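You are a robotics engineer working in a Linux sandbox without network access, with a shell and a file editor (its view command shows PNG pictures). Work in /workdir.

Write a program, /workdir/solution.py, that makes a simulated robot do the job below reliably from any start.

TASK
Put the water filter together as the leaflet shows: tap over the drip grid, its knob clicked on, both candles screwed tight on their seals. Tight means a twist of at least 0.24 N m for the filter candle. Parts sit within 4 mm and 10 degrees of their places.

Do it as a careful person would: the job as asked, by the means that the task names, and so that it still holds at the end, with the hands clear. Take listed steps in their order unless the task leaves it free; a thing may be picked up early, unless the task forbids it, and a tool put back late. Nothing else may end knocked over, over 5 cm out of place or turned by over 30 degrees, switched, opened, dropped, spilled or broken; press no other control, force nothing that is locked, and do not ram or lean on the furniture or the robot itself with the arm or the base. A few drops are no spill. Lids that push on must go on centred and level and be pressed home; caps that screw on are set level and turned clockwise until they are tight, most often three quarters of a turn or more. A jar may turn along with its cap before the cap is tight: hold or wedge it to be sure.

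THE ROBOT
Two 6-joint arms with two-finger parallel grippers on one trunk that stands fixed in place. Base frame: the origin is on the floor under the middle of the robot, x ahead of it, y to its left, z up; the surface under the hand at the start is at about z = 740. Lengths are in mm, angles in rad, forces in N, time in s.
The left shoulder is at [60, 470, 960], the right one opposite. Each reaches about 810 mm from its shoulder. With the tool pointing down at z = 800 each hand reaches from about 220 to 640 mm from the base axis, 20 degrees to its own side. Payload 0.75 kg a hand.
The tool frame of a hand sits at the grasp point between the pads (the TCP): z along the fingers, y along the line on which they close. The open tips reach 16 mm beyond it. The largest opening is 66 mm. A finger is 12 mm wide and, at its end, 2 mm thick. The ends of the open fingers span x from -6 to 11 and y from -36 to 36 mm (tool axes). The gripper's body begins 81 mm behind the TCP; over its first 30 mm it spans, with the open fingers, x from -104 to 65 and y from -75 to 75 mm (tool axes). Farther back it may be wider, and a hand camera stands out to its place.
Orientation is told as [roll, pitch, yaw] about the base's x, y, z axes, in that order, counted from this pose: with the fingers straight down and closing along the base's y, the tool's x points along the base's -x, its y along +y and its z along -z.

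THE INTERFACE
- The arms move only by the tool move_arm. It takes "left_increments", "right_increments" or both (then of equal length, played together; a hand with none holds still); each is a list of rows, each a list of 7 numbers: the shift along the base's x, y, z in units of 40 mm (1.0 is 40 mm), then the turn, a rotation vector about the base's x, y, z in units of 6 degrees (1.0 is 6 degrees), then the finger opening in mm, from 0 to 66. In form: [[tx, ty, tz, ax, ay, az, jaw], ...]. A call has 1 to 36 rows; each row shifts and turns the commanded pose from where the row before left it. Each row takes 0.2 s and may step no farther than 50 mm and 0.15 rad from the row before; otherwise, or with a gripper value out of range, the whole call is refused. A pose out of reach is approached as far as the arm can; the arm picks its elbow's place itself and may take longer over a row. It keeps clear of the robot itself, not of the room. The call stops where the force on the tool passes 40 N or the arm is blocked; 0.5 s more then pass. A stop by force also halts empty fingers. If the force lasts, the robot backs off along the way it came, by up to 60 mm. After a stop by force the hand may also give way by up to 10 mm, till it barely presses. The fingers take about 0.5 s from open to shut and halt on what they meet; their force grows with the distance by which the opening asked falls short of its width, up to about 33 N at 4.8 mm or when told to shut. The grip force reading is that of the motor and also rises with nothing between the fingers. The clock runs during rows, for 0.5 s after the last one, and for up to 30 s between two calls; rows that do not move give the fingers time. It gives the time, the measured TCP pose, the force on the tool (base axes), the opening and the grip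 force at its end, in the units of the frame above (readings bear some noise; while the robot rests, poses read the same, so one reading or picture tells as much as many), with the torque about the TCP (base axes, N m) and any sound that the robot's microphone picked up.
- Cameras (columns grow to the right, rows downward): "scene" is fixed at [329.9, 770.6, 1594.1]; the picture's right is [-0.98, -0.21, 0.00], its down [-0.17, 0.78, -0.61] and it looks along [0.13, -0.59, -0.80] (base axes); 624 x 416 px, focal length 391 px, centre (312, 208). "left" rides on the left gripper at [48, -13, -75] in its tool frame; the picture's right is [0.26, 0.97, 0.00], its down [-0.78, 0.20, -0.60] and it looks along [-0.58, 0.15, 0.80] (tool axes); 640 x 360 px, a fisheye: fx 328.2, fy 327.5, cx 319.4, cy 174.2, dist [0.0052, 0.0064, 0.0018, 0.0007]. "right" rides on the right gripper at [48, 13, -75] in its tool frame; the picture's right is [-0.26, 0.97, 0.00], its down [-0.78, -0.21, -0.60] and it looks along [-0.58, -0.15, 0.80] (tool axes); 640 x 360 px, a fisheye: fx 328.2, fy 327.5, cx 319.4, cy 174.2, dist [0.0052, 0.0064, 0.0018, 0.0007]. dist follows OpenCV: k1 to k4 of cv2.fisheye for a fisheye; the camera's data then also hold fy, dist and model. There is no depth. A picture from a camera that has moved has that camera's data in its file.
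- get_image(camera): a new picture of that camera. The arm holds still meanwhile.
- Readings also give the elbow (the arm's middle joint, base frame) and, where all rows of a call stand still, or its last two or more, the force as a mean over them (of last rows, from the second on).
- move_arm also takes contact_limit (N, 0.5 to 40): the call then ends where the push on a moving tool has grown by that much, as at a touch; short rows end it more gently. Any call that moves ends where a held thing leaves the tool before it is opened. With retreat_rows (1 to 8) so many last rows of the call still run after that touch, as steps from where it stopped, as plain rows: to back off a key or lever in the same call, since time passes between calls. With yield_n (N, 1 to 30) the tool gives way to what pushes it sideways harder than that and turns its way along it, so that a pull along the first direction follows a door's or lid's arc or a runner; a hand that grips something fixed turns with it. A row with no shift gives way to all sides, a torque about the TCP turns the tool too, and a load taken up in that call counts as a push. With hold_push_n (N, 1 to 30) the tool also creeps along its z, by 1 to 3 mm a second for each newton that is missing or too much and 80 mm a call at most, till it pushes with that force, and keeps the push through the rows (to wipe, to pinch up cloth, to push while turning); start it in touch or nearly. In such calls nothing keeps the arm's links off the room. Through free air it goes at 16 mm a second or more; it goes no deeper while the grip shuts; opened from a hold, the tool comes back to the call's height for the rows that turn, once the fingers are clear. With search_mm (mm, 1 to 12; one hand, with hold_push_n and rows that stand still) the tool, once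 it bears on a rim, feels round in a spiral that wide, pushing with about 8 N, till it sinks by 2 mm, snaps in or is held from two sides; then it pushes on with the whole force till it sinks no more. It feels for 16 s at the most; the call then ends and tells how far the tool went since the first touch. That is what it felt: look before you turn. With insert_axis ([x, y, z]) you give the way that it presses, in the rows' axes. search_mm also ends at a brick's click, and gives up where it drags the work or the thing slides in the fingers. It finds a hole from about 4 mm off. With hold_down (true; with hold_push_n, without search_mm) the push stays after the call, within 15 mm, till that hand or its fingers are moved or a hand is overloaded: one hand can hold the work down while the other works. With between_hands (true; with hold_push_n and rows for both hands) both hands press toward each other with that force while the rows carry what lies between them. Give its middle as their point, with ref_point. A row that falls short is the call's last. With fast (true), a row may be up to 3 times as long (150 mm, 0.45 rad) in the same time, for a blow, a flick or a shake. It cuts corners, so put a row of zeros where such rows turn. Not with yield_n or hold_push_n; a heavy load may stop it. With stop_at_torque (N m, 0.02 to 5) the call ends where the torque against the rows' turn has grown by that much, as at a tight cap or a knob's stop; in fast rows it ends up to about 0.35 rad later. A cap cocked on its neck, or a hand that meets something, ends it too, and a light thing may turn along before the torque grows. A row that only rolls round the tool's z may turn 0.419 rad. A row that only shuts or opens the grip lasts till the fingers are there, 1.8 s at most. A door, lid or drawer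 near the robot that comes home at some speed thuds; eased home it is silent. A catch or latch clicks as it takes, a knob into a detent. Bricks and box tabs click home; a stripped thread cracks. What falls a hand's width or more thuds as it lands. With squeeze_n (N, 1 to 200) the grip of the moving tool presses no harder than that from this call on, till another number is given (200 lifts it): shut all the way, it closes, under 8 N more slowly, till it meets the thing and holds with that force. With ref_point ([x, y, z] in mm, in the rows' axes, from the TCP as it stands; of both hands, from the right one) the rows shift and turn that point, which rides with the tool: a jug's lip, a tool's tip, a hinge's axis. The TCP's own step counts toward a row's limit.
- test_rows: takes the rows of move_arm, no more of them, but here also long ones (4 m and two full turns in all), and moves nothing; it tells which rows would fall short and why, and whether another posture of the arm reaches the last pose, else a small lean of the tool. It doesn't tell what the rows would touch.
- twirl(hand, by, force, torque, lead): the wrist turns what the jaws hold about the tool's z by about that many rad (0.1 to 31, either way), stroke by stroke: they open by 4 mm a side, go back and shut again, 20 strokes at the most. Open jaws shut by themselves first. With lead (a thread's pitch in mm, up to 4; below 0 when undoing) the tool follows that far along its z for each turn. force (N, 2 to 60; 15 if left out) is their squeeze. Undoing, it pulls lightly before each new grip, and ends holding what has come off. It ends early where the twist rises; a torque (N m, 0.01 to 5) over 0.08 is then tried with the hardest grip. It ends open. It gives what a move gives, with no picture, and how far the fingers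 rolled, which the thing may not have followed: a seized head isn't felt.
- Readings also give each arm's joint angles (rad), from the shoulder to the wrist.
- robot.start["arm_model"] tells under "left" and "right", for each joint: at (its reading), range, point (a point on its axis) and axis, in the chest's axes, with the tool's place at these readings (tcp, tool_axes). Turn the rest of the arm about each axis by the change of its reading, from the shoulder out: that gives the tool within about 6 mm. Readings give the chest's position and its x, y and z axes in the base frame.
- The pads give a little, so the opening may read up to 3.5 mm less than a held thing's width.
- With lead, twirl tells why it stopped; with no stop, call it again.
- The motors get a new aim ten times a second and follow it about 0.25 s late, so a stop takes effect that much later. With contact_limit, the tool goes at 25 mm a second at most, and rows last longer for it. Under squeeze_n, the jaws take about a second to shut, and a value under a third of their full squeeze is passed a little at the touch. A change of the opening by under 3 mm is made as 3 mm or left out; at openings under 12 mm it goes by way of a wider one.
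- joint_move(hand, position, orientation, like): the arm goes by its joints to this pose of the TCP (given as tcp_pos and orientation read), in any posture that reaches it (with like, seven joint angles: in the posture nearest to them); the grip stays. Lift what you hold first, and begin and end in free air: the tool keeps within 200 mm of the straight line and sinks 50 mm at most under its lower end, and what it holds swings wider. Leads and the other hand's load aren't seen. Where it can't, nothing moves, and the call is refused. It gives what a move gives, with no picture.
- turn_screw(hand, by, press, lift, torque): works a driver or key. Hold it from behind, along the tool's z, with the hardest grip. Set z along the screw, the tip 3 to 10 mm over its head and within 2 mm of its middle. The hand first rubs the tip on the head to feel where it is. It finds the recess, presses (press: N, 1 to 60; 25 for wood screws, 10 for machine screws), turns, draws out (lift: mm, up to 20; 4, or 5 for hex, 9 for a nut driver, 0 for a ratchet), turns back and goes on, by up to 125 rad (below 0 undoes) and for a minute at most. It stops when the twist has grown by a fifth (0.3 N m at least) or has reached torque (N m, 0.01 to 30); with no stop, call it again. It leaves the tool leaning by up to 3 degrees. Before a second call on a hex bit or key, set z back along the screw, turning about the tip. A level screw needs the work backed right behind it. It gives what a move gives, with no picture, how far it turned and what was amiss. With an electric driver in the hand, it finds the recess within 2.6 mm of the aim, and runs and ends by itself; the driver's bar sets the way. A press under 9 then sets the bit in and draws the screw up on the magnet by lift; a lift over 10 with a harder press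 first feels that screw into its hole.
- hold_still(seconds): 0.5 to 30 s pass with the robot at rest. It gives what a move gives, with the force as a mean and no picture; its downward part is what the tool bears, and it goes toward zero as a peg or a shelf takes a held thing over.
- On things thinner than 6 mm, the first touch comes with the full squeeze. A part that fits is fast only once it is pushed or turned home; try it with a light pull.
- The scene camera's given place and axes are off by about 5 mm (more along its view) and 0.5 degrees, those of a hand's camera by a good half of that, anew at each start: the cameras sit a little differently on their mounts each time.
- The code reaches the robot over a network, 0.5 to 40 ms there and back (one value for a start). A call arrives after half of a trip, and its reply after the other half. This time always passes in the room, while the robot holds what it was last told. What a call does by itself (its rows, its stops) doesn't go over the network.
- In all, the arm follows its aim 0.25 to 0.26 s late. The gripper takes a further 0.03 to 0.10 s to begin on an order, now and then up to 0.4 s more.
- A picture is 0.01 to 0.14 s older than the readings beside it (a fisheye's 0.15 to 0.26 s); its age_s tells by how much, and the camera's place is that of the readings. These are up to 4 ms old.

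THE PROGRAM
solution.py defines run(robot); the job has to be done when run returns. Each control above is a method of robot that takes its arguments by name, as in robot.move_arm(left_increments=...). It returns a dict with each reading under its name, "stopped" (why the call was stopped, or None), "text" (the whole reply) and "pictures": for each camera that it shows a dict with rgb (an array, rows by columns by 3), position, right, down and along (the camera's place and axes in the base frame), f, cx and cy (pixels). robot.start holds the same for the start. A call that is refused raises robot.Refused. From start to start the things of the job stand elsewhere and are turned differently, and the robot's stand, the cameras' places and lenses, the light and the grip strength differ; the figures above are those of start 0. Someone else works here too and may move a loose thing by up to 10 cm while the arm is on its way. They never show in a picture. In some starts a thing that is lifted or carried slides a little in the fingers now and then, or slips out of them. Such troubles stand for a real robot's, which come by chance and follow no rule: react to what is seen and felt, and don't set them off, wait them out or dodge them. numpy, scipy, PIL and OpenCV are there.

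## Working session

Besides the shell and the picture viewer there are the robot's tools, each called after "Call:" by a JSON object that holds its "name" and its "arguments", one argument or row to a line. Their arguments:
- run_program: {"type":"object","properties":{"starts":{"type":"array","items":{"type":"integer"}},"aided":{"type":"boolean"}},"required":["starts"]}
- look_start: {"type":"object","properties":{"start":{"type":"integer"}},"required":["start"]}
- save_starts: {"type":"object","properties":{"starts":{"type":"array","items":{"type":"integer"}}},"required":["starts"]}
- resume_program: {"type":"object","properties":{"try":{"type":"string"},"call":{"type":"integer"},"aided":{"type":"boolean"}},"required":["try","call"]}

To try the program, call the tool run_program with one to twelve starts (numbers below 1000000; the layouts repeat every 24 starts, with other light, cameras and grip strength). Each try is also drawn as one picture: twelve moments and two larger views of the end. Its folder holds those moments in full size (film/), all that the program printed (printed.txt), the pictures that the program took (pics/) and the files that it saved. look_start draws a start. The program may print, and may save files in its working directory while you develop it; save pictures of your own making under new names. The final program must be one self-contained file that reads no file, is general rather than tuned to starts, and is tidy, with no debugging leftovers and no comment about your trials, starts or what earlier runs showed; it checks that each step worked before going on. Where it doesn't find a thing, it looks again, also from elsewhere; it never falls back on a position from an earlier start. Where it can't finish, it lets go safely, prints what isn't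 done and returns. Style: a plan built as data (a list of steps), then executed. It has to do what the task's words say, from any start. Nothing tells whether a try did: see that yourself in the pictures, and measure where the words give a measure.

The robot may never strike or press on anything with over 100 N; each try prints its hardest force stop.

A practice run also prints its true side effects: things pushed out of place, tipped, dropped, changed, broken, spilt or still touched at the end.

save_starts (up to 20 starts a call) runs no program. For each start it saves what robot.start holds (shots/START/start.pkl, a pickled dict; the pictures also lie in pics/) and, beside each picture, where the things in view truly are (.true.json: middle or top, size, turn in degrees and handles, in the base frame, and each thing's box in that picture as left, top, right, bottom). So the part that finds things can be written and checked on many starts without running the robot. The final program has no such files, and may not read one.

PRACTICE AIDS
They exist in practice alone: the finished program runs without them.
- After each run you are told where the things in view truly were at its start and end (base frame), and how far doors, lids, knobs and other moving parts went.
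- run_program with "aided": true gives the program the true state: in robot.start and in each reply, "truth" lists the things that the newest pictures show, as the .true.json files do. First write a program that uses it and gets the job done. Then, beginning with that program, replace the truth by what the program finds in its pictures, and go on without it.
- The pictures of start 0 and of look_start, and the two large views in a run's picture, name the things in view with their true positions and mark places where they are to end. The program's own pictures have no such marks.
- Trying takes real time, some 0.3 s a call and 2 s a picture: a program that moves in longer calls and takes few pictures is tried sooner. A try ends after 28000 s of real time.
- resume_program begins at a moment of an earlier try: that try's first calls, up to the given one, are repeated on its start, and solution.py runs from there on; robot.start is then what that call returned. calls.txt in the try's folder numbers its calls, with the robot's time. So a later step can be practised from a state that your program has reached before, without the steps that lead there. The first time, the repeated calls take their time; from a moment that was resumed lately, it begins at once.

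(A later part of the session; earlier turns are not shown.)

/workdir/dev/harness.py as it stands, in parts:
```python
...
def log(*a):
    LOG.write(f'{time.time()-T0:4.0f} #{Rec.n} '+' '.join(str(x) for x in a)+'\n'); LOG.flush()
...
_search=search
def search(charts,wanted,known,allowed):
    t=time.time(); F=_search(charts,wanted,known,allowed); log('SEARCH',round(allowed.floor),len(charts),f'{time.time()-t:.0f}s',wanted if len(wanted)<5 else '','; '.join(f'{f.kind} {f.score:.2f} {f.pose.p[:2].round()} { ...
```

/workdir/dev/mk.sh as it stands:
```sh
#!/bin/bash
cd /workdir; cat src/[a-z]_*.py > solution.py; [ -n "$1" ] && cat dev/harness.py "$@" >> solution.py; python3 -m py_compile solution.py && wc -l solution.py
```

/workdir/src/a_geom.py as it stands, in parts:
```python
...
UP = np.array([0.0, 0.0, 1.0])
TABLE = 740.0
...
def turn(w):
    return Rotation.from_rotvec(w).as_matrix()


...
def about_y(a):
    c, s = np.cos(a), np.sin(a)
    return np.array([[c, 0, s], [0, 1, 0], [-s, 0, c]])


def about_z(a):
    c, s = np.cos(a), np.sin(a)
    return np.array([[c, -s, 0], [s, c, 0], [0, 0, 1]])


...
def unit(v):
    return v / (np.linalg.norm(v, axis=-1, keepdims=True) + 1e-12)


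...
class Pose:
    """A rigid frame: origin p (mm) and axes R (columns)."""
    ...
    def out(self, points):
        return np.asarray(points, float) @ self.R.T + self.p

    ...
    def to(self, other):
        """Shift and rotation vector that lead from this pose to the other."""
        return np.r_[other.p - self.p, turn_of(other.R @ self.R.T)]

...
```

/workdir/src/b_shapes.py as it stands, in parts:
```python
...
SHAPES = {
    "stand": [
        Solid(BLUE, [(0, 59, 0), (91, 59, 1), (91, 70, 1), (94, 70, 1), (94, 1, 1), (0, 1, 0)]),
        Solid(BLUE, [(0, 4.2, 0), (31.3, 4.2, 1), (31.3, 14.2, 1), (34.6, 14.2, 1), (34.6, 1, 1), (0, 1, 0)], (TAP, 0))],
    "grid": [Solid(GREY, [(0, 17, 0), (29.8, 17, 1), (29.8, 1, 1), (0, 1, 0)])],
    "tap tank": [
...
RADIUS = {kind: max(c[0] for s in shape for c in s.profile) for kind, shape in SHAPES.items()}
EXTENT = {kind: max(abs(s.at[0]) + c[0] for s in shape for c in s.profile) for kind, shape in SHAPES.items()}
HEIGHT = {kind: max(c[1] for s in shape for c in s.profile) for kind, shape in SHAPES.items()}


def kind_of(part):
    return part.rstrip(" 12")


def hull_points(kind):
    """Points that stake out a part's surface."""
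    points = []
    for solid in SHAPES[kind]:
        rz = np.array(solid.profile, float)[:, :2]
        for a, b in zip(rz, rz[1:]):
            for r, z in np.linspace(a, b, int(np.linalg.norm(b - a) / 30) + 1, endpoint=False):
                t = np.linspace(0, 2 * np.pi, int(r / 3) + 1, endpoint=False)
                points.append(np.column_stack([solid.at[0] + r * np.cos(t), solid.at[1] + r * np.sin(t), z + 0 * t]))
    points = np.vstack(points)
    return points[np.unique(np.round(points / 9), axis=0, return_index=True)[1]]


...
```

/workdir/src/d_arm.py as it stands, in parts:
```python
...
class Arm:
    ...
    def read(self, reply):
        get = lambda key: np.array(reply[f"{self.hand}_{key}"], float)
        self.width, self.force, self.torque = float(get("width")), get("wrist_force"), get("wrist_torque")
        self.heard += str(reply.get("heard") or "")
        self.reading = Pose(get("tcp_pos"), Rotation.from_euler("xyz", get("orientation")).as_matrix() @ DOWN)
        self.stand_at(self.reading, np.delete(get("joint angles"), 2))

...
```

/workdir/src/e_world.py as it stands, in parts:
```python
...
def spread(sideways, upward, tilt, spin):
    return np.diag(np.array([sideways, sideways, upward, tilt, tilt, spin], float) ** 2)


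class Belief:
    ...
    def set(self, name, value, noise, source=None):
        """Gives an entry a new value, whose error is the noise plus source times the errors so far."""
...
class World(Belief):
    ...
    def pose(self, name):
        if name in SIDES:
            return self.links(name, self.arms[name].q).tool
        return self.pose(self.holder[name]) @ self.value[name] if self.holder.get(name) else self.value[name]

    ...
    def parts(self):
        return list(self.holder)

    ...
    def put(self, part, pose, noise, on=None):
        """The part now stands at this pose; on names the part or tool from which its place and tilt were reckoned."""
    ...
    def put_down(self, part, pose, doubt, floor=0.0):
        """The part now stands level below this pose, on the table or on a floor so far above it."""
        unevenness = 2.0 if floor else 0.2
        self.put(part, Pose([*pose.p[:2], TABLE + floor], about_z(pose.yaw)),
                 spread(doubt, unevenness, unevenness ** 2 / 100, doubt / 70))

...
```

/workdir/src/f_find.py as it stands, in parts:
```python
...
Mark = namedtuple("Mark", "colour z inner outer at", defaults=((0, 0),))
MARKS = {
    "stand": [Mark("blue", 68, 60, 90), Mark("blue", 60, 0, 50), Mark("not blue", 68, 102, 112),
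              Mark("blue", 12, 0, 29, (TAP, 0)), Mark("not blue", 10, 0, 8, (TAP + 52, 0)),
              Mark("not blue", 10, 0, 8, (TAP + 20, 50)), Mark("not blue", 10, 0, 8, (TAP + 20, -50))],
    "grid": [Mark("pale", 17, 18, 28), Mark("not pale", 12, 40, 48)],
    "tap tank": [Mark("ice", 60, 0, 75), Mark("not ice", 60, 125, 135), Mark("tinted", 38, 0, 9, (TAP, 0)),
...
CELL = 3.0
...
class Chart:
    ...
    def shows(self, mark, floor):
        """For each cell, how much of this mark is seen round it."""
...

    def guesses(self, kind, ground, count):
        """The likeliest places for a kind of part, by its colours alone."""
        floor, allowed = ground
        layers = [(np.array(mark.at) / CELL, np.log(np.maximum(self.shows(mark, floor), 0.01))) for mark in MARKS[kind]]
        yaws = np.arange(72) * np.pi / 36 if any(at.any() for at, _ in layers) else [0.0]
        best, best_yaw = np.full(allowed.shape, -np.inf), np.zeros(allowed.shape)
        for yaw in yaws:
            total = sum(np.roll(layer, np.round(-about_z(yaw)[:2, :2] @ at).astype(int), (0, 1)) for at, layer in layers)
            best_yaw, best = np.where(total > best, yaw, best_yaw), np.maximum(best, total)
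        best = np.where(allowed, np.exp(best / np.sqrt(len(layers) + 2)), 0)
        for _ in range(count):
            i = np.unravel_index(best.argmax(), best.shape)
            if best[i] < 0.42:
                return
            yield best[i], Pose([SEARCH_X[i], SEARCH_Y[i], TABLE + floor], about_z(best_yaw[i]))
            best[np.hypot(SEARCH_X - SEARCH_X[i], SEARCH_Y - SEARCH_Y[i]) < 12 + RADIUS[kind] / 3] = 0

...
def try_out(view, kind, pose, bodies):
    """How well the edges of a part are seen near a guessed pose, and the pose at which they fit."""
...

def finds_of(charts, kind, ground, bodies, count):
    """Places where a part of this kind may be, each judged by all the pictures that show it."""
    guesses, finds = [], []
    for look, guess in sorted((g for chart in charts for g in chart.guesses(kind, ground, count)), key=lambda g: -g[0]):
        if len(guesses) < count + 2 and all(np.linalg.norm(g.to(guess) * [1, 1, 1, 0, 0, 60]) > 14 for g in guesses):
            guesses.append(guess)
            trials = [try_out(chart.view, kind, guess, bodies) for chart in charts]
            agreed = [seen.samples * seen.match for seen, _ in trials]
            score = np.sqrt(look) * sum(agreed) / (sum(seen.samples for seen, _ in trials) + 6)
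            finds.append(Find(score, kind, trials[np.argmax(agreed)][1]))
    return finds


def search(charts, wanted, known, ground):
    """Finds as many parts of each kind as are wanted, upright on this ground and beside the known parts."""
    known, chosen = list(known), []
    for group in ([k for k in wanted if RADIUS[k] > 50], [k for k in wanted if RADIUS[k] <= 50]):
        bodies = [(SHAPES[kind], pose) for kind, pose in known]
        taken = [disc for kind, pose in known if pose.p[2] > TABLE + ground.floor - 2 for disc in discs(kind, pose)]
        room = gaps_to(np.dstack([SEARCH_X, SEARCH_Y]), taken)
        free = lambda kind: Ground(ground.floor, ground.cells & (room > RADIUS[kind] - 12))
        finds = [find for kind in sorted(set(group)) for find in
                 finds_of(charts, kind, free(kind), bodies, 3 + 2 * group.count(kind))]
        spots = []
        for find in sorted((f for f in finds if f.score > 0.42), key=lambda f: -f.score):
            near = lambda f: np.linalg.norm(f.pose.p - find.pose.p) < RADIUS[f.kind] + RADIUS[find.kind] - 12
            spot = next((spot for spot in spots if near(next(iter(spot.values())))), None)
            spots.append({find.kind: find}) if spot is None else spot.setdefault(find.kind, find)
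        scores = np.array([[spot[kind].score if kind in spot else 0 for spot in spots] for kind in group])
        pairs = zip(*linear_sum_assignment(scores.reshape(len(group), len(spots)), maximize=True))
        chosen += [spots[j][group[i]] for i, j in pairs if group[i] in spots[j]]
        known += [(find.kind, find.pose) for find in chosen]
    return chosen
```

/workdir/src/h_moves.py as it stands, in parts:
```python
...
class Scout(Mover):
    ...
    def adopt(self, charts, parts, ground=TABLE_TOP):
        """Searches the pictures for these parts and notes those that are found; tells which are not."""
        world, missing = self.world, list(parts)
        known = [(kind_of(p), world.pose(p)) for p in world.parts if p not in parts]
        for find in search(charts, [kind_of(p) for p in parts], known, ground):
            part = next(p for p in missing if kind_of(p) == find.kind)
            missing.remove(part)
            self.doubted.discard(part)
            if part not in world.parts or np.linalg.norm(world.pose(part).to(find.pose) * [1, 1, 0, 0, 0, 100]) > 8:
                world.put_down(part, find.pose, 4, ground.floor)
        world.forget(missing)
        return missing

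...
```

```bash
cd /workdir; for s in 313 314 315 316; do echo "== $s"; awk '/STEP 17/{p=1} /STEP 18/{p=0} p' runs/032_start$s/dev.txt | grep -v ' mv ' | cut -c1-420 | head -24; done
```

```text
== 313
2212 #588 STEP 17 turn the candle tank true clock 
2217 #589   look167 s [-0.  0. -0.] [-0. -0. -0.] stand:87/0.55/a13 m0.2 e-0.7,1.0,0.7 y-0.5; candle tank:81/0.55 m0.1 e0.6,1.4,1.0; dish:46/0.64 m0.2 e-0.6,0.9,0.3; tap tank:19/0.32 m0.4 e0.4,-0.1,0.6 y-0.3; candle 1:20/0.47 m0.1 e0.4,1.3,1.0; candle 2:15/0.44 m0.1 e-0.1,2.4,1.5; cage:15/0.68 m0.4 e0.4,-0.1,0.3; knob:13/0.75 m0.4 e0.8,1.3,0.1; grid:12/0.75 m1.5 e0.3,2.1,0.4
2217 #589 STUDY tap tank right
2227 #591   look168 right [0.2 0.1 0.3] [ 1. -1.  0.] candle tank:241/0.56 m0.2 e0.4,1.5,1.0; dish:188/0.62 m0.3 e-0.8,1.1,0.3; stand:152/0.45 m0.6 e-0.9,1.5,0.7 y-0.1; tap tank:80/0.40/a9 m1.3 e-0.2,1.1,0.6 y-0.1; candle 1:70/0.39 m0.2 e0.2,1.4,0.9; candle 2:57/0.37 m0.2 e-0.2,2.5,1.6; knob:40/0.64 m1.0 e0.1,1.9,0.0; grid:11/0.68 m0.5 e-0.0,1.8,0.4; seal 1:9/0.06 m0.2
2235 #593   look169 right [ 0.2 -0.   0.4] [ 2. -0. -0.] candle tank:323/0.70 m0.5 e-0.0,1.3,1.0; dish:153/0.53 m0.3 e-1.1,1.0,0.3; stand:146/0.54/a19 m0.1 e-0.9,1.4,0.7 y-0.2; candle 2:83/0.63 m0.6 e-0.8,2.4,1.5; candle 1:83/0.71 m0.4 e-0.1,1.2,0.9; knob:31/0.50 m0.3 e-0.0,2.2,0.0; tap tank:18/0.16 m0.2 e-0.4,1.0,0.6 y-0.3; grid:15/0.85 m0.1 e-0.0,1.9,0.4
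2252 #597   look170 left [-0.7 -0.2 -0.2] [ 1. -1. -1.] candle tank:330/0.53 m0.3 e0.3,1.3,1.0; dish:157/0.65 m0.3 e-0.8,1.0,0.3; stand:155/0.58 m0.2 e-0.7,1.5,0.7 y-0.2; candle 1:74/0.51 m0.2 e0.2,1.2,0.9; candle 2:74/0.55 m0.4 e-0.4,2.4,1.3; tap tank:57/0.46 m0.2 e-0.2,0.9,0.6 y-0.2; cage:37/0.49 m0.2 e-0.2,1.0,0.3; knob:37/0.63 m0.3 e0.1,2.0,-0.0; seal 2:12/0.28 m0.4 e-0.0,0.8,0.7; seal 1:11/0.26 m0.2 e0.5,1.4,0.6
2261 #599   look171 left [-0.6  0.1 -0.5] [ 3.  1. -2.] candle tank:245/0.52 m0.1 e0.4,1.3,1.0; stand:160/0.49 m0.1 e-0.6,1.4,0.7 y-0.2; dish:116/0.70 m0.1 e-0.7,1.0,0.3; candle 2:67/0.59 m0.2 e-0.2,2.3,1.2; candle 1:58/0.55 m0.1 e0.2,1.2,0.9; tap tank:42/0.34/a8 m0.2 e-0.1,0.9,0.6 y-0.1; knob:31/0.56 m0.3 e0.2,1.7,-0.0; cage:29/0.52 m0.1 e-0.1,1.0,0.3; grid:17/0.64 m0.2 e0.3,1.9,0.4; seal 2:10/0.27 m0.2 e0.1,0.8,0.6
2261 #599 === STATE 599 before step 18
== 314
2070 #581 STEP 17 turn the candle tank true clock 
2072 #582   look158 s [-0.  0. -0.] [-0. -0. -0.] candle tank:61/0.52 m0.2 e-1.7,-2.2,0.7; dish:35/0.56 m0.3 e-1.0,-2.0,-0.0; candle 1:20/0.37 m0.2 e-1.0,-1.9,0.7; candle 2:16/0.32 m0.2 e-1.0,-1.6,1.0; stand:15/0.51 m0.4 e0.3,-0.8,0.6 y-0.1; tap tank:6/0.32 m0.4 e-1.6,-2.2,0.3 y-1.0
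2072 #582 STUDY tap tank right
2080 #584   look159 right [ 0.2 -0.1 -0. ] [-1. -1.  0.] candle tank:257/0.51 m0.5 e-1.5,-2.6,0.7; dish:166/0.63 m0.3 e-1.0,-2.4,-0.0; stand:139/0.51 m2.2 e-1.1,-2.6,0.6 y0.3; candle 1:76/0.41 m0.4 e-1.0,-2.3,0.6; candle 2:66/0.35 m0.6 e-0.6,-2.1,0.8; tap tank:65/0.26 m1.2 e-0.9,-3.2,0.4 y-0.7; knob:20/0.74 m1.8 e-2.9,-3.2,0.2; seal 1:10/0.07 m0.4; seal 2:6/0.04 m0.6
2087 #586   look160 right [ 0.4 -0.2  0.5] [ 2. -2. -0.] candle tank:334/0.71 m0.3 e-1.8,-2.8,0.7; dish:158/0.50 m0.2 e-1.2,-2.4,-0.0; stand:141/0.54/a17 m0.2 e-1.3,-2.7,0.6 y-0.4; candle 1:80/0.69 m0.3 e-0.8,-2.6,0.6; candle 2:75/0.68 m0.8 e-1.3,-2.1,0.8; knob:31/0.50 m1.3 e-2.5,-2.0,0.2; grid:15/0.84 m1.5 e-1.1,-1.8,0.1; tap tank:5/0.10 m0.3 e-0.7,-3.5,0.3 y-1.4
2103 #590   look161 left [0.6 0.4 1.2] [-1. -1.  1.] candle tank:332/0.50 m0.1 e-1.9,-2.8,0.6; stand:159/0.52 m0.0 e-1.3,-2.7,0.6 y-0.4; dish:159/0.63 m0.1 e-1.3,-2.4,-0.1; candle 2:74/0.50 m0.2 e-1.5,-2.1,0.6; candle 1:74/0.42 m0.1 e-0.9,-2.7,0.5; tap tank:47/0.25 m1.3 e-0.6,-2.2,0.3 y-0.9; lid:38/0.38 m0.0 e-0.9,-1.3,-0.1; cage:37/0.46 m1.4 e-0.8,-2.9,0.1; knob:33/0.62 m0.2 e-2.6,-1.8,0.1; seal 1:12/0.15 m0.1 e-1.0
2111 #592   look162 left [0.3 0.2 0.9] [-3. -1.  1.] candle tank:244/0.53 m0.1 e-2.0,-2.8,0.6; stand:162/0.50/a14 m0.0 e-1.3,-2.7,0.6 y-0.3; dish:149/0.62 m0.1 e-1.4,-2.4,-0.1; candle 2:66/0.53 m0.2 e-1.3,-2.2,0.6; candle 1:44/0.70 m0.4 e-1.3,-2.6,0.5; knob:31/0.42 m0.7 e-2.6,-2.5,0.0; grid:25/0.53 m0.1 e-1.1,-1.9,0.1; tap tank:13/0.23 m0.1 e-0.6,-2.2,0.3 y-0.6
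2111 #592 TWIST candle tank right 0.0798805471077868
2120 #594 TAKE_RIM candle tank right -2.319700482345636
2127 #596   look163 right [-0.1  0.1 -0.3] [-1.  0.  1.] candle 2:92/0.78 m0.1 e-1.2,-2.2,0.6; candle tank:81/0.54 m0.1 e-1.9,-2.8,0.6; candle 1:54/0.81 m0.1 e-1.2,-2.6,0.5; dish:45/0.65 m0.0 e-1.3,-2.4,-0.1
2164 #604   look164 right [ 0.1 -0.2 -0. ] [-1. -1.  0.] candle 2:94/0.80 m1.5 e-1.8,-2.3,0.7; candle tank:66/0.61 m2.2 e-1.0,-2.0,0.6; candle 1:54/0.79 m3.1 e-0.8,-2.0,0.5; dish:41/0.69 m1.3 e-1.0,-2.7,-0.1
2164 #604 STUDY tap tank right
2173 #606   look165 right [0.  0.2 0.1] [ 0. -1.  1.] candle tank:252/0.49 m0.6 e-0.5,-2.3,0.6; dish:162/0.63 m0.5 e-0.7,-3.0,-0.1; stand:144/0.51 m0.2 e-1.0,-2.8,0.6 y-0.2; candle 1:78/0.45 m0.3 e-0.6,-2.2,0.5; candle 2:63/0.39 m0.9 e-0.9,-2.6,0.6; tap tank:33/0.24 m0.3 e0.1,-2.6,0.3 y-0.3; knob:24/0.73 m1.2 e-2.0,-3.4,-0.0; seal 1:10/0.11 m0.3; seal 2:7/0.03 m0.9
2181 #608   look166 right [ 0.3 -0.2  0.4] [ 1. -1. -0.] candle tank:316/0.72 m0.3 e-0.8,-2.4,0.6; dish:173/0.50 m0.0 e-0.8,-3.0,-0.1; stand:140/0.52/a14 m0.2 e-1.1,-2.9,0.6 y-0.4; candle 2:82/0.67 m0.7 e-1.6,-2.7,0.6; candle 1:79/0.70 m0.2 e-0.6,-2.4,0.5; knob:31/0.52 m1.1 e-1.7,-2.4,-0.0; grid:14/0.83 m0.3 e-0.9,-2.1,0.1; tap tank:5/0.07 m0.2 e0.3,-2.7,0.3 y-0.9
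2200 #612   look167 left [0.8 0.5 1.6] [-2. -1.  2.] candle tank:331/0.48 m0.2 e-0.9,-2.5,0.5; dish:168/0.66 m0.1 e-0.9,-3.0,-0.2; stand:160/0.50 m0.0 e-1.1,-2.9,0.6 y-0.3; candle 1:75/0.38 m0.1 e-0.7,-2.4,0.4; candle 2:74/0.45 m0.2 e-1.8,-2.7,0.5; tap tank:52/0.17 m0.1 e0.1,-2.6,0.3 y-0.9; cage:37/0.44 m0.2 e-0.2,-3.2,-0.0; knob:33/0.59 m0.3 e-1.8,-2.2,-0.1; seal 1:12/0.18 m0.1 e-0.7,-3.6,0.1; seal 2:12/0.09 m0.2 e-
2209 #614   look168 left [0.4 0.2 0.8] [-3. -1.  1.] candle tank:243/0.53 m0.1 e-1.1,-2.5,0.5; stand:157/0.46/a11 m0.1 e-1.1,-2.9,0.6 y-0.3; dish:163/0.64 m0.1 e-1.0,-3.0,-0.2; candle 2:68/0.52 m0.0 e-1.8,-2.7,0.5; candle 1:49/0.71 m0.3 e-1.0,-2.4,0.4; knob:31/0.50 m0.2 e-1.8,-2.4,-0.2; tap tank:28/0.15 m0.0 e0.2,-2.6,0.3 y-0.8; grid:23/0.63 m0.0 e-1.0,-2.2,0.1
2209 #614 PRINT Trouble in 'turn the candle tank true': the tap tank is not to be seen in its place
2209 #614 EMPTY_HANDS
2227 #621   look169 s [-0.  0. -0.] [ 0. -0. -0.] candle tank:64/0.51 m0.1 e-1.0,-2.5,0.5; dish:40/0.57 m0.1 e-0.9,-3.0,-0.2; candle 1:18/0.38 m0.1 e-0.9,-2.5,0.4; candle 2:17/0.41 m0.1 e-1.7,-2.7,0.5; stand:15/0.48 m0.1 e-1.0,-2.9,0.6 y-0.3; tap tank:6/0.29 m0.1 e0.3,-2.7,0.3 y-0.8
2227 #621 STUDY candle tank right
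2234 #623   look170 right [ 0.2 -0.6  0.3] [-1. -1. -2.] candle tank:292/0.71 m0.1 e-1.0,-2.4,0.5; dish:99/0.76 m0.1 e-0.9,-3.0,-0.2; candle 1:76/0.76 m0.2 e-1.1,-2.4,0.4; candle 2:76/0.80 m0.1 e-1.7,-2.7,0.5
2243 #625   look171 right [ 0.3 -0.3  0.5] [ 1. -1. -1.] candle tank:289/0.70 m0.0 e-1.1,-2.4,0.5; dish:102/0.49 m0.0 e-0.9,-3.0,-0.2; candle 2:63/0.68 m0.2 e-1.9,-2.6,0.4; candle 1:51/0.60 m0.1 e-0.9,-2.4,0.4; stand:15/0.41 m0.0 e-1.1,-2.8,0.6 y-0.3
2259 #629   look172 left [ 0.2 -0.2 -0.2] [-0. -0.  0.] candle tank:298/0.48 m0.0 e-1.1,-2.4,0.5; dish:107/0.58 m0.0 e-1.0,-2.9,-0.2; candle 1:73/0.56 m0.1 e-1.1,-2.3,0.4; candle 2:42/0.45 m0.0 e-1.9,-2.6,0.5
2265 #631   look173 left [0.3 0.2 0.2] [-1. -0.  1.] candle tank:297/0.55 m0.0 e-1.1,-2.4,0.5; dish:119/0.55 m0.0 e-1.0,-3.0,-0.2; candle 1:66/0.62 m0.4 e-1.5,-2.3,0.4; candle 2:50/0.42 m0.4 e-1.5,-2.7,0.5; stand:12/0.23 m0.0 e-1.1,-2.8,0.6 y-0.3
== 315
2007 #531 STEP 17 turn the candle tank true clock 
2010 #532   look150 s [-0. -0.  0.] [ 0. -0. -0.] stand:89/0.58/a11 m0.4 e1.4,-1.7,0.7 y-0.1; candle tank:81/0.53 m0.5 e0.5,0.2,1.0; dish:60/0.63 m0.5 e0.8,-0.3,0.3; tap tank:23/0.37 m0.4 e1.9,-2.1,0.6 y-0.0; candle 1:18/0.52 m0.5 e0.5,-0.2,0.9; cage:16/0.49 m0.4 e1.6,-2.4,0.3; candle 2:13/0.21 m0.4 e-0.2,-0.5,1.5; knob:13/0.73 m1.4 e1.3,-1.7,0.1; grid:10/0.74 m0.7 e1.4,-0.6,0.3
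2010 #532 STUDY tap tank right
2016 #534   look151 right [ 0.3  0.  -0.1] [ 0. -1.  0.] candle tank:269/0.56 m0.3 e0.7,-0.1,1.0; dish:160/0.63 m0.2 e0.9,-0.4,0.3; stand:141/0.54 m1.5 e0.2,-0.8,0.7 y0.4; candle 1:78/0.44 m0.4 e0.8,-0.5,0.9; candle 2:74/0.38 m0.3 e-0.2,-0.8,1.7; tap tank:38/0.26 m1.4 e0.5,-1.8,0.6 y0.0; knob:24/0.71 m1.5 e-0.2,-1.5,0.1; seal 1:8/0.04 m0.4; seal 2:8/0.08 m0.3
2022 #536   look152 right [ 0.  -0.2  0.5] [ 1. -1.  0.] candle tank:360/0.69 m0.2 e0.9,-0.2,1.0; dish:151/0.52 m0.1 e0.9,-0.4,0.3; stand:140/0.56/a16 m0.1 e0.3,-0.8,0.7 y0.4; candle 2:83/0.76 m0.2 e-0.3,-0.8,1.5; candle 1:77/0.74 m0.3 e1.1,-0.5,0.8; knob:31/0.52 m0.9 e0.0,-0.7,0.0; tap tank:8/0.70 m0.4 e0.8,-1.5,0.6 y-0.2; grid:16/0.81 m0.1 e0.5,-0.7,0.3
2035 #540   look153 left [0.8 0.4 1.4] [-3. -2.  3.] candle tank:338/0.54 m0.3 e1.1,-0.3,0.9; dish:168/0.67 m0.3 e1.2,-0.6,0.3; stand:146/0.47 m0.3 e0.5,-1.0,0.7 y0.3; candle 1:77/0.43 m0.4 e1.4,-0.7,0.9; candle 2:71/0.48 m0.3 e-0.1,-1.0,1.3; tap tank:43/0.30 m0.8 e0.7,-0.7,0.6 y-0.0; knob:37/0.68 m0.4 e0.1,-0.3,-0.0; cage:36/0.44 m1.0 e0.4,-0.8,0.3; seal 2:11/0.16 m0.3 e0.7,-0.7,0.5; seal 1:11/0.06 m0.4 e1.1,-0.7,0.
2041 #542   look154 left [-0.3  0.1  0.4] [-1.  0. -0.] candle tank:291/0.54 m0.1 e1.1,-0.3,0.9; stand:163/0.50/a9 m0.1 e0.5,-1.0,0.7 y0.4; dish:149/0.66 m0.1 e1.3,-0.6,0.3; candle 1:80/0.45 m0.4 e1.0,-0.8,0.8; candle 2:68/0.47 m0.5 e0.4,-0.9,1.0; tap tank:40/0.27/a12 m0.3 e1.0,-0.8,0.6 y0.3; cage:31/0.47 m0.3 e0.7,-0.7,0.3; knob:31/0.60 m1.0 e0.5,-1.2,-0.1; grid:20/0.60 m0.2 e0.7,-0.9,0.3; seal 2:11/0.30 m0.5 e1.2,-
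2041 #542 === STATE 542 before step 18
== 316
2100 #590 STEP 17 turn the candle tank true clock 
2104 #591   look161 s [0. 0. 0.] [0. 0. 0.] candle tank:61/0.49 m0.2 e3.7,-1.1,1.1; dish:31/0.60 m0.2 e2.8,-1.6,0.5; candle 1:18/0.40 m0.3 e3.9,-1.4,1.2; candle 2:15/0.24 m0.2 e3.3,-1.1,1.7; stand:11/0.46 m0.2 e4.9,-1.0,0.7 y-0.1; tap tank:6/0.30 m0.5 e4.2,-4.2,0.6 y-0.8
2104 #591 STUDY tap tank right
2113 #593   look162 right [ 0.  -0.2 -0.2] [-1. -0.  0.] candle tank:266/0.53 m0.8 e4.4,-0.7,1.1; dish:161/0.65 m0.6 e3.3,-1.2,0.5; stand:148/0.52 m1.7 e3.2,-1.3,0.7 y0.3; candle 1:78/0.44 m0.6 e4.4,-1.0,1.2; candle 2:73/0.45 m1.0 e4.2,-0.8,1.4; tap tank:41/0.16 m1.3 e3.5,-3.1,0.6 y-0.9; knob:36/0.64 m1.4 e3.3,-1.3,-0.0; seal 1:10/0.04 m0.6; seal 2:8/0.03 m1.0
2120 #595   look163 right [ 0.2  0.2 -0.6] [-1.  0.  1.] candle tank:346/0.61 m0.1 e4.3,-0.8,1.1; dish:150/0.51 m0.1 e3.3,-1.1,0.6; stand:148/0.56/a20 m0.1 e3.3,-1.3,0.7 y-0.1; candle 1:82/0.73 m0.3 e4.6,-1.1,1.2; candle 2:74/0.68 m0.5 e3.7,-0.9,1.4; knob:31/0.53 m0.8 e3.4,-0.5,-0.0; tap tank:22/0.13 m0.1 e3.6,-3.2,0.6 y-1.2; grid:15/0.86 m0.9 e2.7,-1.2,0.5
2137 #599   look164 left [0.6 0.2 1. ] [-2. -1.  1.] candle tank:292/0.55 m0.1 e4.2,-0.9,1.1; stand:142/0.48 m0.0 e3.3,-1.4,0.7 y-0.1; dish:138/0.65 m0.1 e3.2,-1.1,0.5; candle 1:78/0.45 m0.2 e4.4,-1.2,1.1; candle 2:71/0.47 m0.2 e3.7,-0.9,1.2; tap tank:48/0.24 m0.3 e3.4,-2.9,0.6 y-1.0; knob:37/0.67 m0.2 e3.3,-0.7,-0.1; cage:32/0.45 m0.7 e5.0,-2.6,0.4; seal 2:12/0.23 m0.1 e3.1,-0.2,0.6; seal 1:10/0.17 m0.2 e3.2,83.9,0.
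2145 #601   look165 left [0.3 0.  0.5] [-2. -0.  1.] candle tank:249/0.53 m0.1 e4.1,-0.9,1.1; stand:160/0.48/a8 m0.1 e3.3,-1.4,0.7 y0.0; dish:147/0.70 m0.1 e3.1,-1.1,0.5; candle 1:70/0.49 m0.4 e4.0,-1.2,1.1; candle 2:53/0.53 m0.2 e3.8,-0.9,1.1; tap tank:50/0.33/a7 m0.1 e3.4,-2.8,0.6 y-0.8; knob:30/0.59 m0.6 e3.3,-1.2,-0.1; cage:26/0.58 m0.3 e4.7,-2.5,0.4; grid:24/0.65 m0.2 e2.8,-1.4,0.5; seal 2:10/0.19 m0.2; seal 1:8
2145 #601 === STATE 601 before step 18
```

```bash
cd /workdir; ls runs | sed 's/_start.*//' | uniq -c | tail -22; grep -h -i "PRINT" runs/02[4-9]*/dev.txt runs/03*/dev.txt | sed 's/^ *[0-9]* #[0-9]* //' | sed 's/[0-9]\+/N/g' | cut -c1-150 | sort | uniq -c | sort -rn | head -70
```

```text
      1 010
      1 011
      1 012
      1 013
      1 014
      1 015
      1 016
      1 017
      1 018
      1 019
      1 020
      2 021
      6 022
     12 023
      8 024
     12 025
      1 027
      1 028
      1 029
     12 030
     12 031
     12 032
      7 PRINT Trouble in 'draw the stand within reach of both hands': the candle N is not where it was
      5 PRINT Trouble in 'turn the tap true over the grid': the candle N cannot be found
      4 PRINT Trouble in 'turn the candle tank true': the tap tank is not to be seen in its place
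      4 PRINT Trouble in 'set a candle on the first stud': the right hand was stopped in row N (right hand): the held thing left the tool; the commanded pose 
      4 PRINT Trouble in 'set a candle on the first stud': the candle N cannot be found
      4 PRINT Trouble in 'draw the stand within reach of both hands': the cage is not where it was
      3 PRINT Trouble in 'lay the drip grid in the tray': the grid is not where it was
      3 PRINT Trouble in 'draw the stand within reach of both hands': the seal N is not where it was
      2 PRINT Trouble in 'set the tap tank on the stand, its tap over the grid': the tap tank is not where it was
      2 PRINT Trouble in 'set the tap tank on the stand, its tap over the grid': the left hand was stopped in row N (left hand): the held thing left the tool;
      2 PRINT Trouble in 'set a candle on the second stud': the candle N is not where it was
      2 PRINT Trouble in 'hang the cartridge in the dish': the left hand was stopped in row N (left hand): the held thing left the tool; the commanded pose is
      2 PRINT Trouble in 'draw the stand within reach of both hands': the lid is not where it was
      1 PRINT Trouble in 'set the middle dish on the tap tank': the left hand was stopped in row N (left hand): the held thing left the tool; the commanded po
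      1 PRINT Trouble in 'set the candle tank on the dish': the right hand was stopped in row N (right hand): the held thing left the tool; the commanded pose
      1 PRINT Trouble in 'set the candle tank on the dish': the right hand was stopped in row N (right hand): the force on the tool passed its limit at N N (t
      1 PRINT Trouble in 'set a candle on the first stud': the candle N is not where it was
      1 PRINT Trouble in 'hang the cartridge in the dish': the cartridge is not where it was
      1 PRINT Trouble in 'draw the stand within reach of both hands': the right hand was stopped in row N (right hand): the held thing left the tool; the comm
      1 PRINT Not done from turn the tap true over the grid
      1 PRINT Not done from set a candle on the first stud
```

```bash
cd /workdir; for f in runs/0[1-3]*/dev.txt; do grep -H -B3 -i "PRINT.*\(left the\|slip\|does not sit well in\|no longer\|lost\)" $f | grep -i "mv \|PRINT" | tail -8 | sed 's/runs\///; s/\/dev.txt//' | cut -c1-190; done | head -120
```

```text
021_start2- 503 #138   mv l 2 [603 334 855] err [ 0.8 -0.6  1.2] [ 1 -3  3  2 -7  1] F [12  0 -1] w 21.1  
021_start2- 509 #140   mv l 4 [603 333 879] err [ 1.5 -1.   8.9] [  1 -15  -1   4  -1 -13] F [-2  1 -2] w 0.0  stopped in row 7 (left hand): the held thing left the tool; the commanded pose 
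021_start2: 509 #140 PRINT Trouble in 'set the tap tank on the stand, its tap over the grid': the left hand was stopped (stopped in row 7 (left hand): the held thing left the tool; the comma
022_start9-1444 #316   mv r 38 [ 385 -164 1024] err [-1.1 -0.7 17.9] [  0   5 -68   1  72  -6] F [3 4 4] w 18.4  stopped in row 36 (right hand): the held thing left the tool; the commanded p
022_start9:1444 #316 PRINT Trouble in 'put a seal on the second stud': the right hand was stopped (stopped in row 36 (right hand): the held thing left the tool; the commanded pose is now the
024_start10-1185 #374   mv r 5 [ 603 -310  807] err [-0.7  0.6 -0.3] [ 0  0  2  5  0 -1] F [-4 -1 -1] w 66.0  
024_start10-1188 #376   mv r 4 [ 603 -310  829] err [2.2 0.1 2.1] [ 0 -2 -4 -2 -4 -1] F [-10  -1  -1] w 0.0  stopped in row 7 (right hand): the held thing left the tool; the comma
024_start10:1188 #376 PRINT Trouble in 'set a candle on the first stud': the right hand was stopped in row 7 (right hand): the held thing left the tool; the commanded pose is now the measure
024_start12- 318 #60   mv r 1 [472 -85 806] err [0.2 0.4 0.6] [ 1 -1  1 -1 -2  4] F [-4 -4 -1] w 65.6  
024_start12- 322 #62   mv r 4 [473 -84 830] err [1.3 0.8 2.3] [ 0 -1 -6 -1  1 -2] F [2 3 0] w 0.0  stopped in row 7 (right hand): the held thing left the tool; the comma
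024_start12: 322 #62 PRINT Trouble in 'draw the stand within reach of both hands': the right hand was stopped in row 7 (right hand): the held thing left the tool; the commanded pose is now t
025_start113-1073 #259   mv l 50 [ 374 -119 1003] err [316.2 584.7   2.7] [-1195  -116   212   441    32  -782] F [-3 -3 -2] w 0.0  stopped in row 10 (left hand): the held thing left the too
025_start113:1073 #259 PRINT Trouble in 'hang the cartridge in the dish': the left hand was stopped in row 10 (left hand): the held thing left the tool; the commanded pose is now the measure
025_start113-1119 #282   mv l 49 [ 374 -120 1002] err [314.4 569.2 -47.1] [-1208   -22   214   584    75 -1103] F [0 0 0] w 0.0  stopped in row 8 (left hand): the held thing left the tool; t
025_start113:1119 #282 PRINT Trouble in 'hang the cartridge in the dish': the left hand was stopped in row 8 (left hand): the held thing left the tool; the commanded pose is now the measured
025_start117- 712 #140   mv l 5 [594 334 847] err [-0.6  0.4 -0.2] [-1 -3  7  2 -4 -1] F [-5  1 -2] w 20.7  
025_start117- 718 #142   mv l 4 [594 335 870] err [ 2.9 -0.9  5.4] [  1  -8  -2   3  -8 -12] F [ 9 -1  2] w 0.0  stopped in row 7 (left hand): the held thing left the tool; the comman
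025_start117: 718 #142 PRINT Trouble in 'set the tap tank on the stand, its tap over the grid': the left hand was stopped in row 7 (left hand): the held thing left the tool; the commanded po
025_start119-1037 #249   mv l 46 [ 296 -107  972] err [205.9 519.9 -74.7] [-731 -374  898 -974 -145 2551] F [2 0 1] w 0.0  stopped in row 7 (left hand): the held thing left the tool; the com
025_start119:1037 #249 PRINT Trouble in 'set the middle dish on the tap tank': the left hand was stopped in row 7 (left hand): the held thing left the tool; the commanded pose is now the mea
030_start207- 554 #148   mv l 1 [594 320 850] err [-0.2  0.3  0.4] [-1 -1  1  1  2  0] F [-5  0 -1] w 21.1  
030_start207- 557 #150   mv l 4 [594 321 873] err [ 3.  -1.1 10.4] [  2 -17  -2   0  -6  -2] F [1 0 0] w 0.0  stopped in row 7 (left hand): the held thing left the tool; the comman
030_start207: 557 #150 PRINT Trouble in 'set the tap tank on the stand, its tap over the grid': the left hand was stopped in row 7 (left hand): the held thing left the tool; the commanded po
032_start312-1476 #398   mv r 5 [ 584 -337  808] err [-0.1 -0.   1.7] [-1 -3  0  2  3 -6] F [-1  0  0] w 66.0  
032_start312-1481 #400   mv r 4 [ 584 -337  833] err [1.5 1.4 0.5] [ 1  2 -5  4 -3  1] F [-4 -1 -2] w 0.0  stopped in row 7 (right hand): the held thing left the tool; the comma
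032_start312:1481 #400 PRINT Trouble in 'set a candle on the first stud': the right hand was stopped in row 7 (right hand): the held thing left the tool; the commanded pose is now the measur
032_start312-1532 #420   mv r 38 [ 380  -85 1064] err [ 206.  -251.2 -139.7] [-655  159  206   72 -391 -661] F [-7 -2 -3] w 0.0  stopped in row 7 (right hand): the held thing left the tool; 
032_start312:1532 #420 PRINT Trouble in 'set a candle on the first stud': the right hand was stopped in row 7 (right hand): the held thing left the tool; the commanded pose is now the measur
032_start318-1298 #348   mv r 26 [ 288 -121 1057] err [250.6 -23.7   0.2] [-421  664 -924  148  364 -385] F [-4 -2 -2] w 0.0  stopped in row 12 (right hand): the held thing left the tool; th
032_start318:1298 #348 PRINT Trouble in 'set the candle tank on the dish': the right hand was stopped in row 12 (right hand): the held thing left the tool; the commanded pose is now the meas
032_start323-1478 #387   mv r 5 [ 573 -323  805] err [-0.4  0.4 -0.5] [ 1  0  1  1  0 -2] F [9 3 0] w 65.5  
032_start323-1483 #389   mv r 4 [ 573 -323  827] err [1.7 1.4 3. ] [ 1 -3 -5  3  0 -3] F [-4  0  0] w 0.0  stopped in row 7 (right hand): the held thing left the tool; the comma
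032_start323:1483 #389 PRINT Trouble in 'set a candle on the first stud': the right hand was stopped in row 7 (right hand): the held thing left the tool; the commanded pose is now the measur
```

```bash
cd /workdir; cp -r src /tmp/src_bak7; cp -r src dev/src_bak7; python3 - <<'EOF'
import re
def sub(f,a,b,n=1):
    s=open(f).read(); assert s.count(a)==n,(f,a,s.count(a)); open(f,'w').write(s.replace(a,b))
# shapes
sub('src/b_shapes.py','''HEIGHT = {kind: max(c[1] for s in shape for c in s.profile) for kind, shape in SHAPES.items()}

''','''HEIGHT = {kind: max(c[1] for s in shape for c in s.profile) for kind, shape in SHAPES.items()}

# How a part rests: how far along its axis its bulk is, the height of that point, and the tilt of the axis.
Lie = namedtuple("Lie", "bulk height tilt")
UPRIGHT = Lie(0, 0, 0)
ON_ITS_SIDE = {"candle": Lie(38, 25.6, 1.618), "cartridge": Lie(25, 25.0, 1.475), "cage": Lie(17, 29.0, 1.571)}

''')
sub('src/b_shapes.py','''def hull_points(kind):''','''def toppled(pose):
    return pose.tilt > 1


def resting(lie, point, R, floor=0.0):
    """The pose of a part with its bulk over this point, tipped from the axes R until it rests this way."""
    R = turn((lie.tilt - Pose(R=R).tilt) * unit(np.cross(UP, R[:, 2]))) @ R
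    return Pose([*point[:2], TABLE + floor + lie.height] - lie.bulk * R[:, 2], R)


def hull_points(kind):''')
# world
sub('src/e_world.py','''        """The part now stands level below this pose, on the table or on a floor so far above it."""
        unevenness = 2.0 if floor else 0.2
        self.put(part, Pose([*pose.p[:2], TABLE + floor], about_z(pose.yaw)),
                 spread(doubt, unevenness, unevenness ** 2 / 100, doubt / 70))''','''        """The part now rests below this pose, on the table or on a floor so far above it."""
        lie = ON_ITS_SIDE.get(kind_of(part), UPRIGHT) if toppled(pose) else UPRIGHT
        unevenness = 2.0 if floor else 0.8 if lie.tilt else 0.2
        self.put(part, resting(lie, pose.out(lie.bulk * UP), pose.R, floor),
                 spread(doubt, unevenness, unevenness ** 2 / 100, doubt / 70))''')
# find
sub('src/f_find.py','''    def guesses(self, kind, ground, count):
        """The likeliest places for a kind of part, by its colours alone."""
        floor, allowed = ground
        layers = [(np.array(mark.at) / CELL, np.log(np.maximum(self.shows(mark, floor), 0.01))) for mark in MARKS[kind]]
''','''    def guesses(self, kind, lie, ground, count):
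        """The likeliest places for a kind of part that rests this way, by its colours alone."""
        (floor, allowed), colour = ground, MARKS[kind][0].colour
        marks = [Mark(colour, lie.height, 0, 19), Mark("not " + colour, lie.height, 48, 56)] if lie.tilt else MARKS[kind]
        layers = [(np.array(mark.at) / CELL, np.log(np.maximum(self.shows(mark, floor), 0.01))) for mark in marks]
''')
sub('src/f_find.py','''def finds_of(charts, kind, ground, bodies, count):
    """Places where a part of this kind may be, each judged by all the pictures that show it."""
    guesses, finds = [], []
    for look, guess in sorted((g for chart in charts for g in chart.guesses(kind, ground, count)), key=lambda g: -g[0]):
        if len(guesses) < count + 2 and all(np.linalg.norm(g.to(guess) * [1, 1, 1, 0, 0, 60]) > 14 for g in guesses):
            guesses.append(guess)
            trials''','''def on_its_side(view, kind, spot, bodies):
    """The pose of a toppled part at this spot that fits the picture best."""
    poses = [resting(ON_ITS_SIDE[kind], spot, about_z(k * np.pi / 9) @ about_y(1.5), spot[2] - TABLE) for k in range(18)]
    trials = [try_out(view, kind, pose, bodies) for pose in poses]
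    return max(trials, key=lambda trial: trial[0].samples * trial[0].match / (trial[0].samples + 6))[1]


def finds_of(charts, kind, lie, ground, bodies, count):
    """Places where a part of this kind may rest this way, each judged by all the pictures that show it."""
    hints = [(look, guess, chart.view) for chart in charts for look, guess in chart.guesses(kind, lie, ground, count)]
    guesses, finds = [], []
    for look, guess, view in sorted(hints, key=lambda hint: -hint[0]):
        if len(guesses) < count + 2 and all(np.linalg.norm(g.to(guess) * [1, 1, 1, 0, 0, 60]) > 14 for g in guesses):
            guesses.append(guess)
            if lie.tilt:
                guess = on_its_side(view, kind, guess.p, bodies)
            trials''')
sub('src/f_find.py','''def search(charts, wanted, known, ground):
    """Finds as many parts of each kind as are wanted, upright on this ground and beside the known parts."""''','''def search(charts, wanted, known, ground, fallen):
    """Finds as many parts of each kind as are wanted, on this ground and beside the known; fallen ones may have toppled."""''')
sub('src/f_find.py','''        finds = [find for kind in sorted(set(group)) for find in
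                 finds_of(charts, kind, free(kind), bodies, 3 + 2 * group.count(kind))]
        spots = []
        for find in sorted((f for f in finds if f.score > 0.42), key=lambda f: -f.score):
            near = lambda f: np.linalg.norm(f.pose.p - find.pose.p) < RADIUS[f.kind] + RADIUS[find.kind] - 12
''','''        finds, spots = [], []
        for kind in sorted(set(group)):
            finds += finds_of(charts, kind, UPRIGHT, free(kind), bodies, 3 + 2 * group.count(kind))
            if fallen and kind in ON_ITS_SIDE:
                finds += finds_of(charts, kind, ON_ITS_SIDE[kind], free(kind), bodies, group.count(kind))
        middle = lambda f: f.pose.out(HEIGHT[f.kind] / 2 * UP)[:2]
        for find in sorted((f for f in finds if f.score > 0.42), key=lambda f: -f.score):
            near = lambda f: np.linalg.norm(middle(f) - middle(find)) < RADIUS[f.kind] + RADIUS[find.kind] - 12
''')
sub('src/h_moves.py','known, ground):\n            part = next','known, ground, fallen=bool(self.room.came_from)):\n            part = next')
sub('dev/harness.py','def search(charts,wanted,known,allowed):\n    t=time.time(); F=_search(charts,wanted,known,allowed);','def search(charts,wanted,known,allowed,fallen):\n    t=time.time(); F=_search(charts,wanted,known,allowed,fallen);')
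sub('dev/harness.py',"{f.pose.yaw:.2f}' for f in F","{f.pose.yaw:.2f} tilt {f.pose.tilt:.2f}' for f in F")
EOF
dev/mk.sh; cat dev/common.py | head -40; awk '/#420 /{p=1} p' runs/032_start312/dev.txt | grep -v " mv " | cut -c1-200 | head -40
```

```text
2249 solution.py
import pickle,glob,sys,os,json,time
for f in sorted(glob.glob('/workdir/src/[a-z]_*.py')): exec(compile(open(f).read(),f,'exec'))
exec(open('/workdir/dev/util.py').read())
1532 #420    TEXT move_arm stopped in row 7 (right hand): the held thing left the tool; the commanded pose is now the measured one
1532 #420 PRINT Trouble in 'set a candle on the first stud': the right hand was stopped in row 7 (right hand): the held thing left the tool; the commanded pose is now the measured one
1532 #420 EMPTY_HANDS
1546 #428   look132 s [-0.  0.  0.] [ 0. -0. -0.] candle tank:99/0.52/a8 m0.0 e-2.9,0.5,0.7; stand:92/0.57/a12 m0.0 e-2.5,-1.0,0.5 y-0.3; dish:62/0.63 m0.0 e-2.9,0.0,0.4; tap tank:34/0.38 m0.0 e-2.7,-
1546 #428 SEEK ['candle 1']
1546 #428    TRUE filter candle [562.0, -437.0, 776.0] 70.0 0 [740.0, 812.0]
1546 #428    TRUE filter candle [544.0, -291.0, 766.0] 40.0 92 [727.0, 805.0]
1553 #430   look133 right [-0.5  0.1 -0.4] [-1.  2.  2.] stand:79/0.46 m0.2 e-2.4,-0.8,0.5 y-0.2; dish:64/0.58 m0.1 e-2.9,-0.0,0.4; tap tank:42/0.30 m0.0 e-2.7,-0.5,0.3 y0.2
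1555 #431   look134 s [-0.  0.  0.] [ 0. -0.  0.] stand:92/0.57/a12 m0.0 e-2.5,-0.8,0.5 y-0.2; candle tank:92/0.52/a8 m0.0 e-2.9,0.4,0.7; dish:62/0.64 m0.0 e-2.9,-0.0,0.4; tap tank:34/0.39 m0.0 e-2.7,
1556 #431 SEARCH 0 2 1s ['candle'] 
1569 #435   look135 left [-0.1  0.1 -0.1] [ 1.  1. -1.] stand:71/0.58 m0.2 e-2.5,-1.0,0.5 y-0.3; dish:31/0.65 m0.1 e-2.8,0.0,0.4; tap tank:28/0.30 m0.0 e-2.7,-0.5,0.3 y0.2
1571 #436   look136 s [0. 0. 0.] [ 0.  0. -0.] candle tank:59/0.46 m0.0 e-2.8,0.4,0.7; stand:43/0.63 m0.0 e-2.5,-1.0,0.5 y-0.3; dish:30/0.65 m0.0 e-2.8,-0.0,0.4; tap tank:17/0.45 m0.0 e-2.7,-0.5,0.3 y
1572 #436 SEARCH 0 4 2s ['candle'] 
1579 #438   look137 left [0. 0. 0.] [0. 0. 0.] 
1581 #439   look138 s [-0.  0.  0.] [ 0.  0. -0.] stand:79/0.59/a12 m0.0 e-2.5,-1.0,0.5 y-0.3; cage:14/0.61 m0.0 e-2.3,-0.2,-0.2; grid:10/0.73 m0.0 e-2.4,0.5,0.3; tap tank:7/0.14 m0.0 e-2.7,-0.5,0.3 y
1582 #439 SEARCH 0 6 1s ['candle'] 
1589 #441   look139 left [0. 0. 0.] [0. 0. 0.] 
1591 #442   look140 s [-0.  0.  0.] [ 0. -0. -0.] candle tank:99/0.52/a8 m0.0 e-2.8,0.4,0.7; dish:62/0.63 m0.0 e-2.8,-0.0,0.4; stand:59/0.52 m0.0 e-2.5,-1.0,0.5 y-0.3; tap tank:28/0.40 m0.0 e-2.7,-0.5
1592 #442 SEARCH 0 7 2s ['candle'] 
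1607 #446   look141 right [ 0.1 -0.6  0.8] [-0. -1. -1.] dish:108/0.63 m0.1 e-2.7,0.1,0.4; candle tank:109/0.39/a17 m0.0 e-2.8,0.4,0.7; seal 2:83/0.70 m0.3 e-3.5,0.5,0.3; stand:71/0.35 m0.1 e-2.5,-0.9
1610 #447   look142 s [-0.  0.  0.] [ 0. -0.  0.] stand:92/0.55/a12 m0.0 e-2.5,-0.9,0.5 y-0.3; dish:60/0.62 m0.0 e-2.7,0.1,0.4; candle tank:60/0.48/a8 m0.0 e-2.8,0.4,0.7; tap tank:34/0.40 m0.0 e-2.7,-
1613 #447 SEARCH 0 7 3s ['candle'] 
1623 #449   look143 right [ 0.1 -0.2 -0.1] [-1.  0. -0.] dish:72/0.77 m0.1 e-2.8,-0.0,0.3; stand:65/0.56 m0.2 e-2.5,-0.8,0.5 y-0.2; tap tank:28/0.30 m0.1 e-2.8,-0.3,0.3 y0.4; seal 2:24/0.75 m0.1 e-3.5
1626 #450   look144 s [-0. -0.  0.] [ 0. -0.  0.] stand:92/0.56/a12 m0.0 e-2.5,-0.8,0.5 y-0.2; candle tank:92/0.53/a8 m0.0 e-2.8,0.3,0.6; dish:63/0.64 m0.0 e-2.8,-0.0,0.4; tap tank:34/0.39 m0.0 e-2.8,
1630 #450 SEARCH 0 7 4s ['candle'] 
1639 #452   look145 right [-0.1  0.1  0.1] [-0.  1.  3.] stand:132/0.47/a16 m0.1 e-2.5,-0.7,0.5 y-0.2; dish:85/0.66 m0.0 e-2.8,0.0,0.3; tap tank:19/0.30 m0.2 e-2.8,-0.2,0.4 y0.5; grid:12/0.73 m0.1 e-2
1643 #453   look146 s [-0.  0.  0.] [ 0. -0.  0.] candle tank:99/0.52/a8 m0.0 e-2.8,0.3,0.6; stand:92/0.57/a12 m0.0 e-2.5,-0.7,0.5 y-0.2; dish:63/0.64 m0.0 e-2.8,-0.0,0.3; tap tank:35/0.42 m0.0 e-2.8,
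1646 #453 SEARCH 0 7 2s ['candle'] 
1658 #457   look147 left [0. 0. 0.] [0. 0. 0.] 
1660 #458   look148 s [-0.  0.  0.] [ 0. -0. -0.] stand:45/0.65/a12 m0.0 e-2.5,-0.7,0.5 y-0.2; grid:10/0.74 m0.0 e-2.3,0.6,0.3; knob:8/0.83 m0.0 e-2.0,-0.7,0.0; tap tank:7/0.14 m0.0 e-2.8,-0.2,0.4 y0.
1663 #458 SEARCH 0 7 2s ['candle'] 
1671 #460   look149 left [0. 0. 0.] [0. 0. 0.] 
1673 #461   look150 s [0. 0. 0.] [0. 0. 0.] stand:57/0.61 m0.0 e-2.5,-0.7,0.5 y-0.2; candle tank:22/0.44 m0.0 e-2.8,0.3,0.6; cage:14/0.64 m0.0 e-2.3,0.2,-0.2
1675 #461 SEARCH 0 7 2s ['candle'] 
1682 #463   look151 left [0. 0. 0.] [0. 0. 0.] 
1685 #464   look152 s [-0. -0.  0.] [ 0. -0. -0.] candle tank:99/0.52/a8 m0.0 e-2.8,0.3,0.6; dish:36/0.58 m0.0 e-2.8,-0.0,0.3; stand:21/0.52 m0.0 e-2.5,-0.7,0.5 y-0.2; seal 1:17/0.75 m0.0 e-2.2,-0.6,0
1687 #464 SEARCH 0 7 2s ['candle'] 
1703 #468   look153 right [ 0.4 -0.4  0.2] [-0. -0. -2.] dish:110/0.65 m0.0 e-2.8,0.0,0.3; candle tank:110/0.45/a16 m0.0 e-2.8,0.3,0.6; seal 2:82/0.74 m0.1 e-3.5,0.4,0.3; stand:72/0.40/a8 m0.0 e-2.5,-
1706 #469   look154 s [-0.  0.  0.] [ 0. -0.  0.] stand:92/0.57/a12 m0.0 e-2.5,-0.7,0.5 y-0.2; dish:61/0.61 m0.0 e-2.8,-0.0,0.3; candle tank:61/0.50/a8 m0.0 e-2.8,0.3,0.6; tap tank:35/0.40 m0.0 e-2.8,
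1708 #469 SEARCH 0 7 2s ['candle'] 
```

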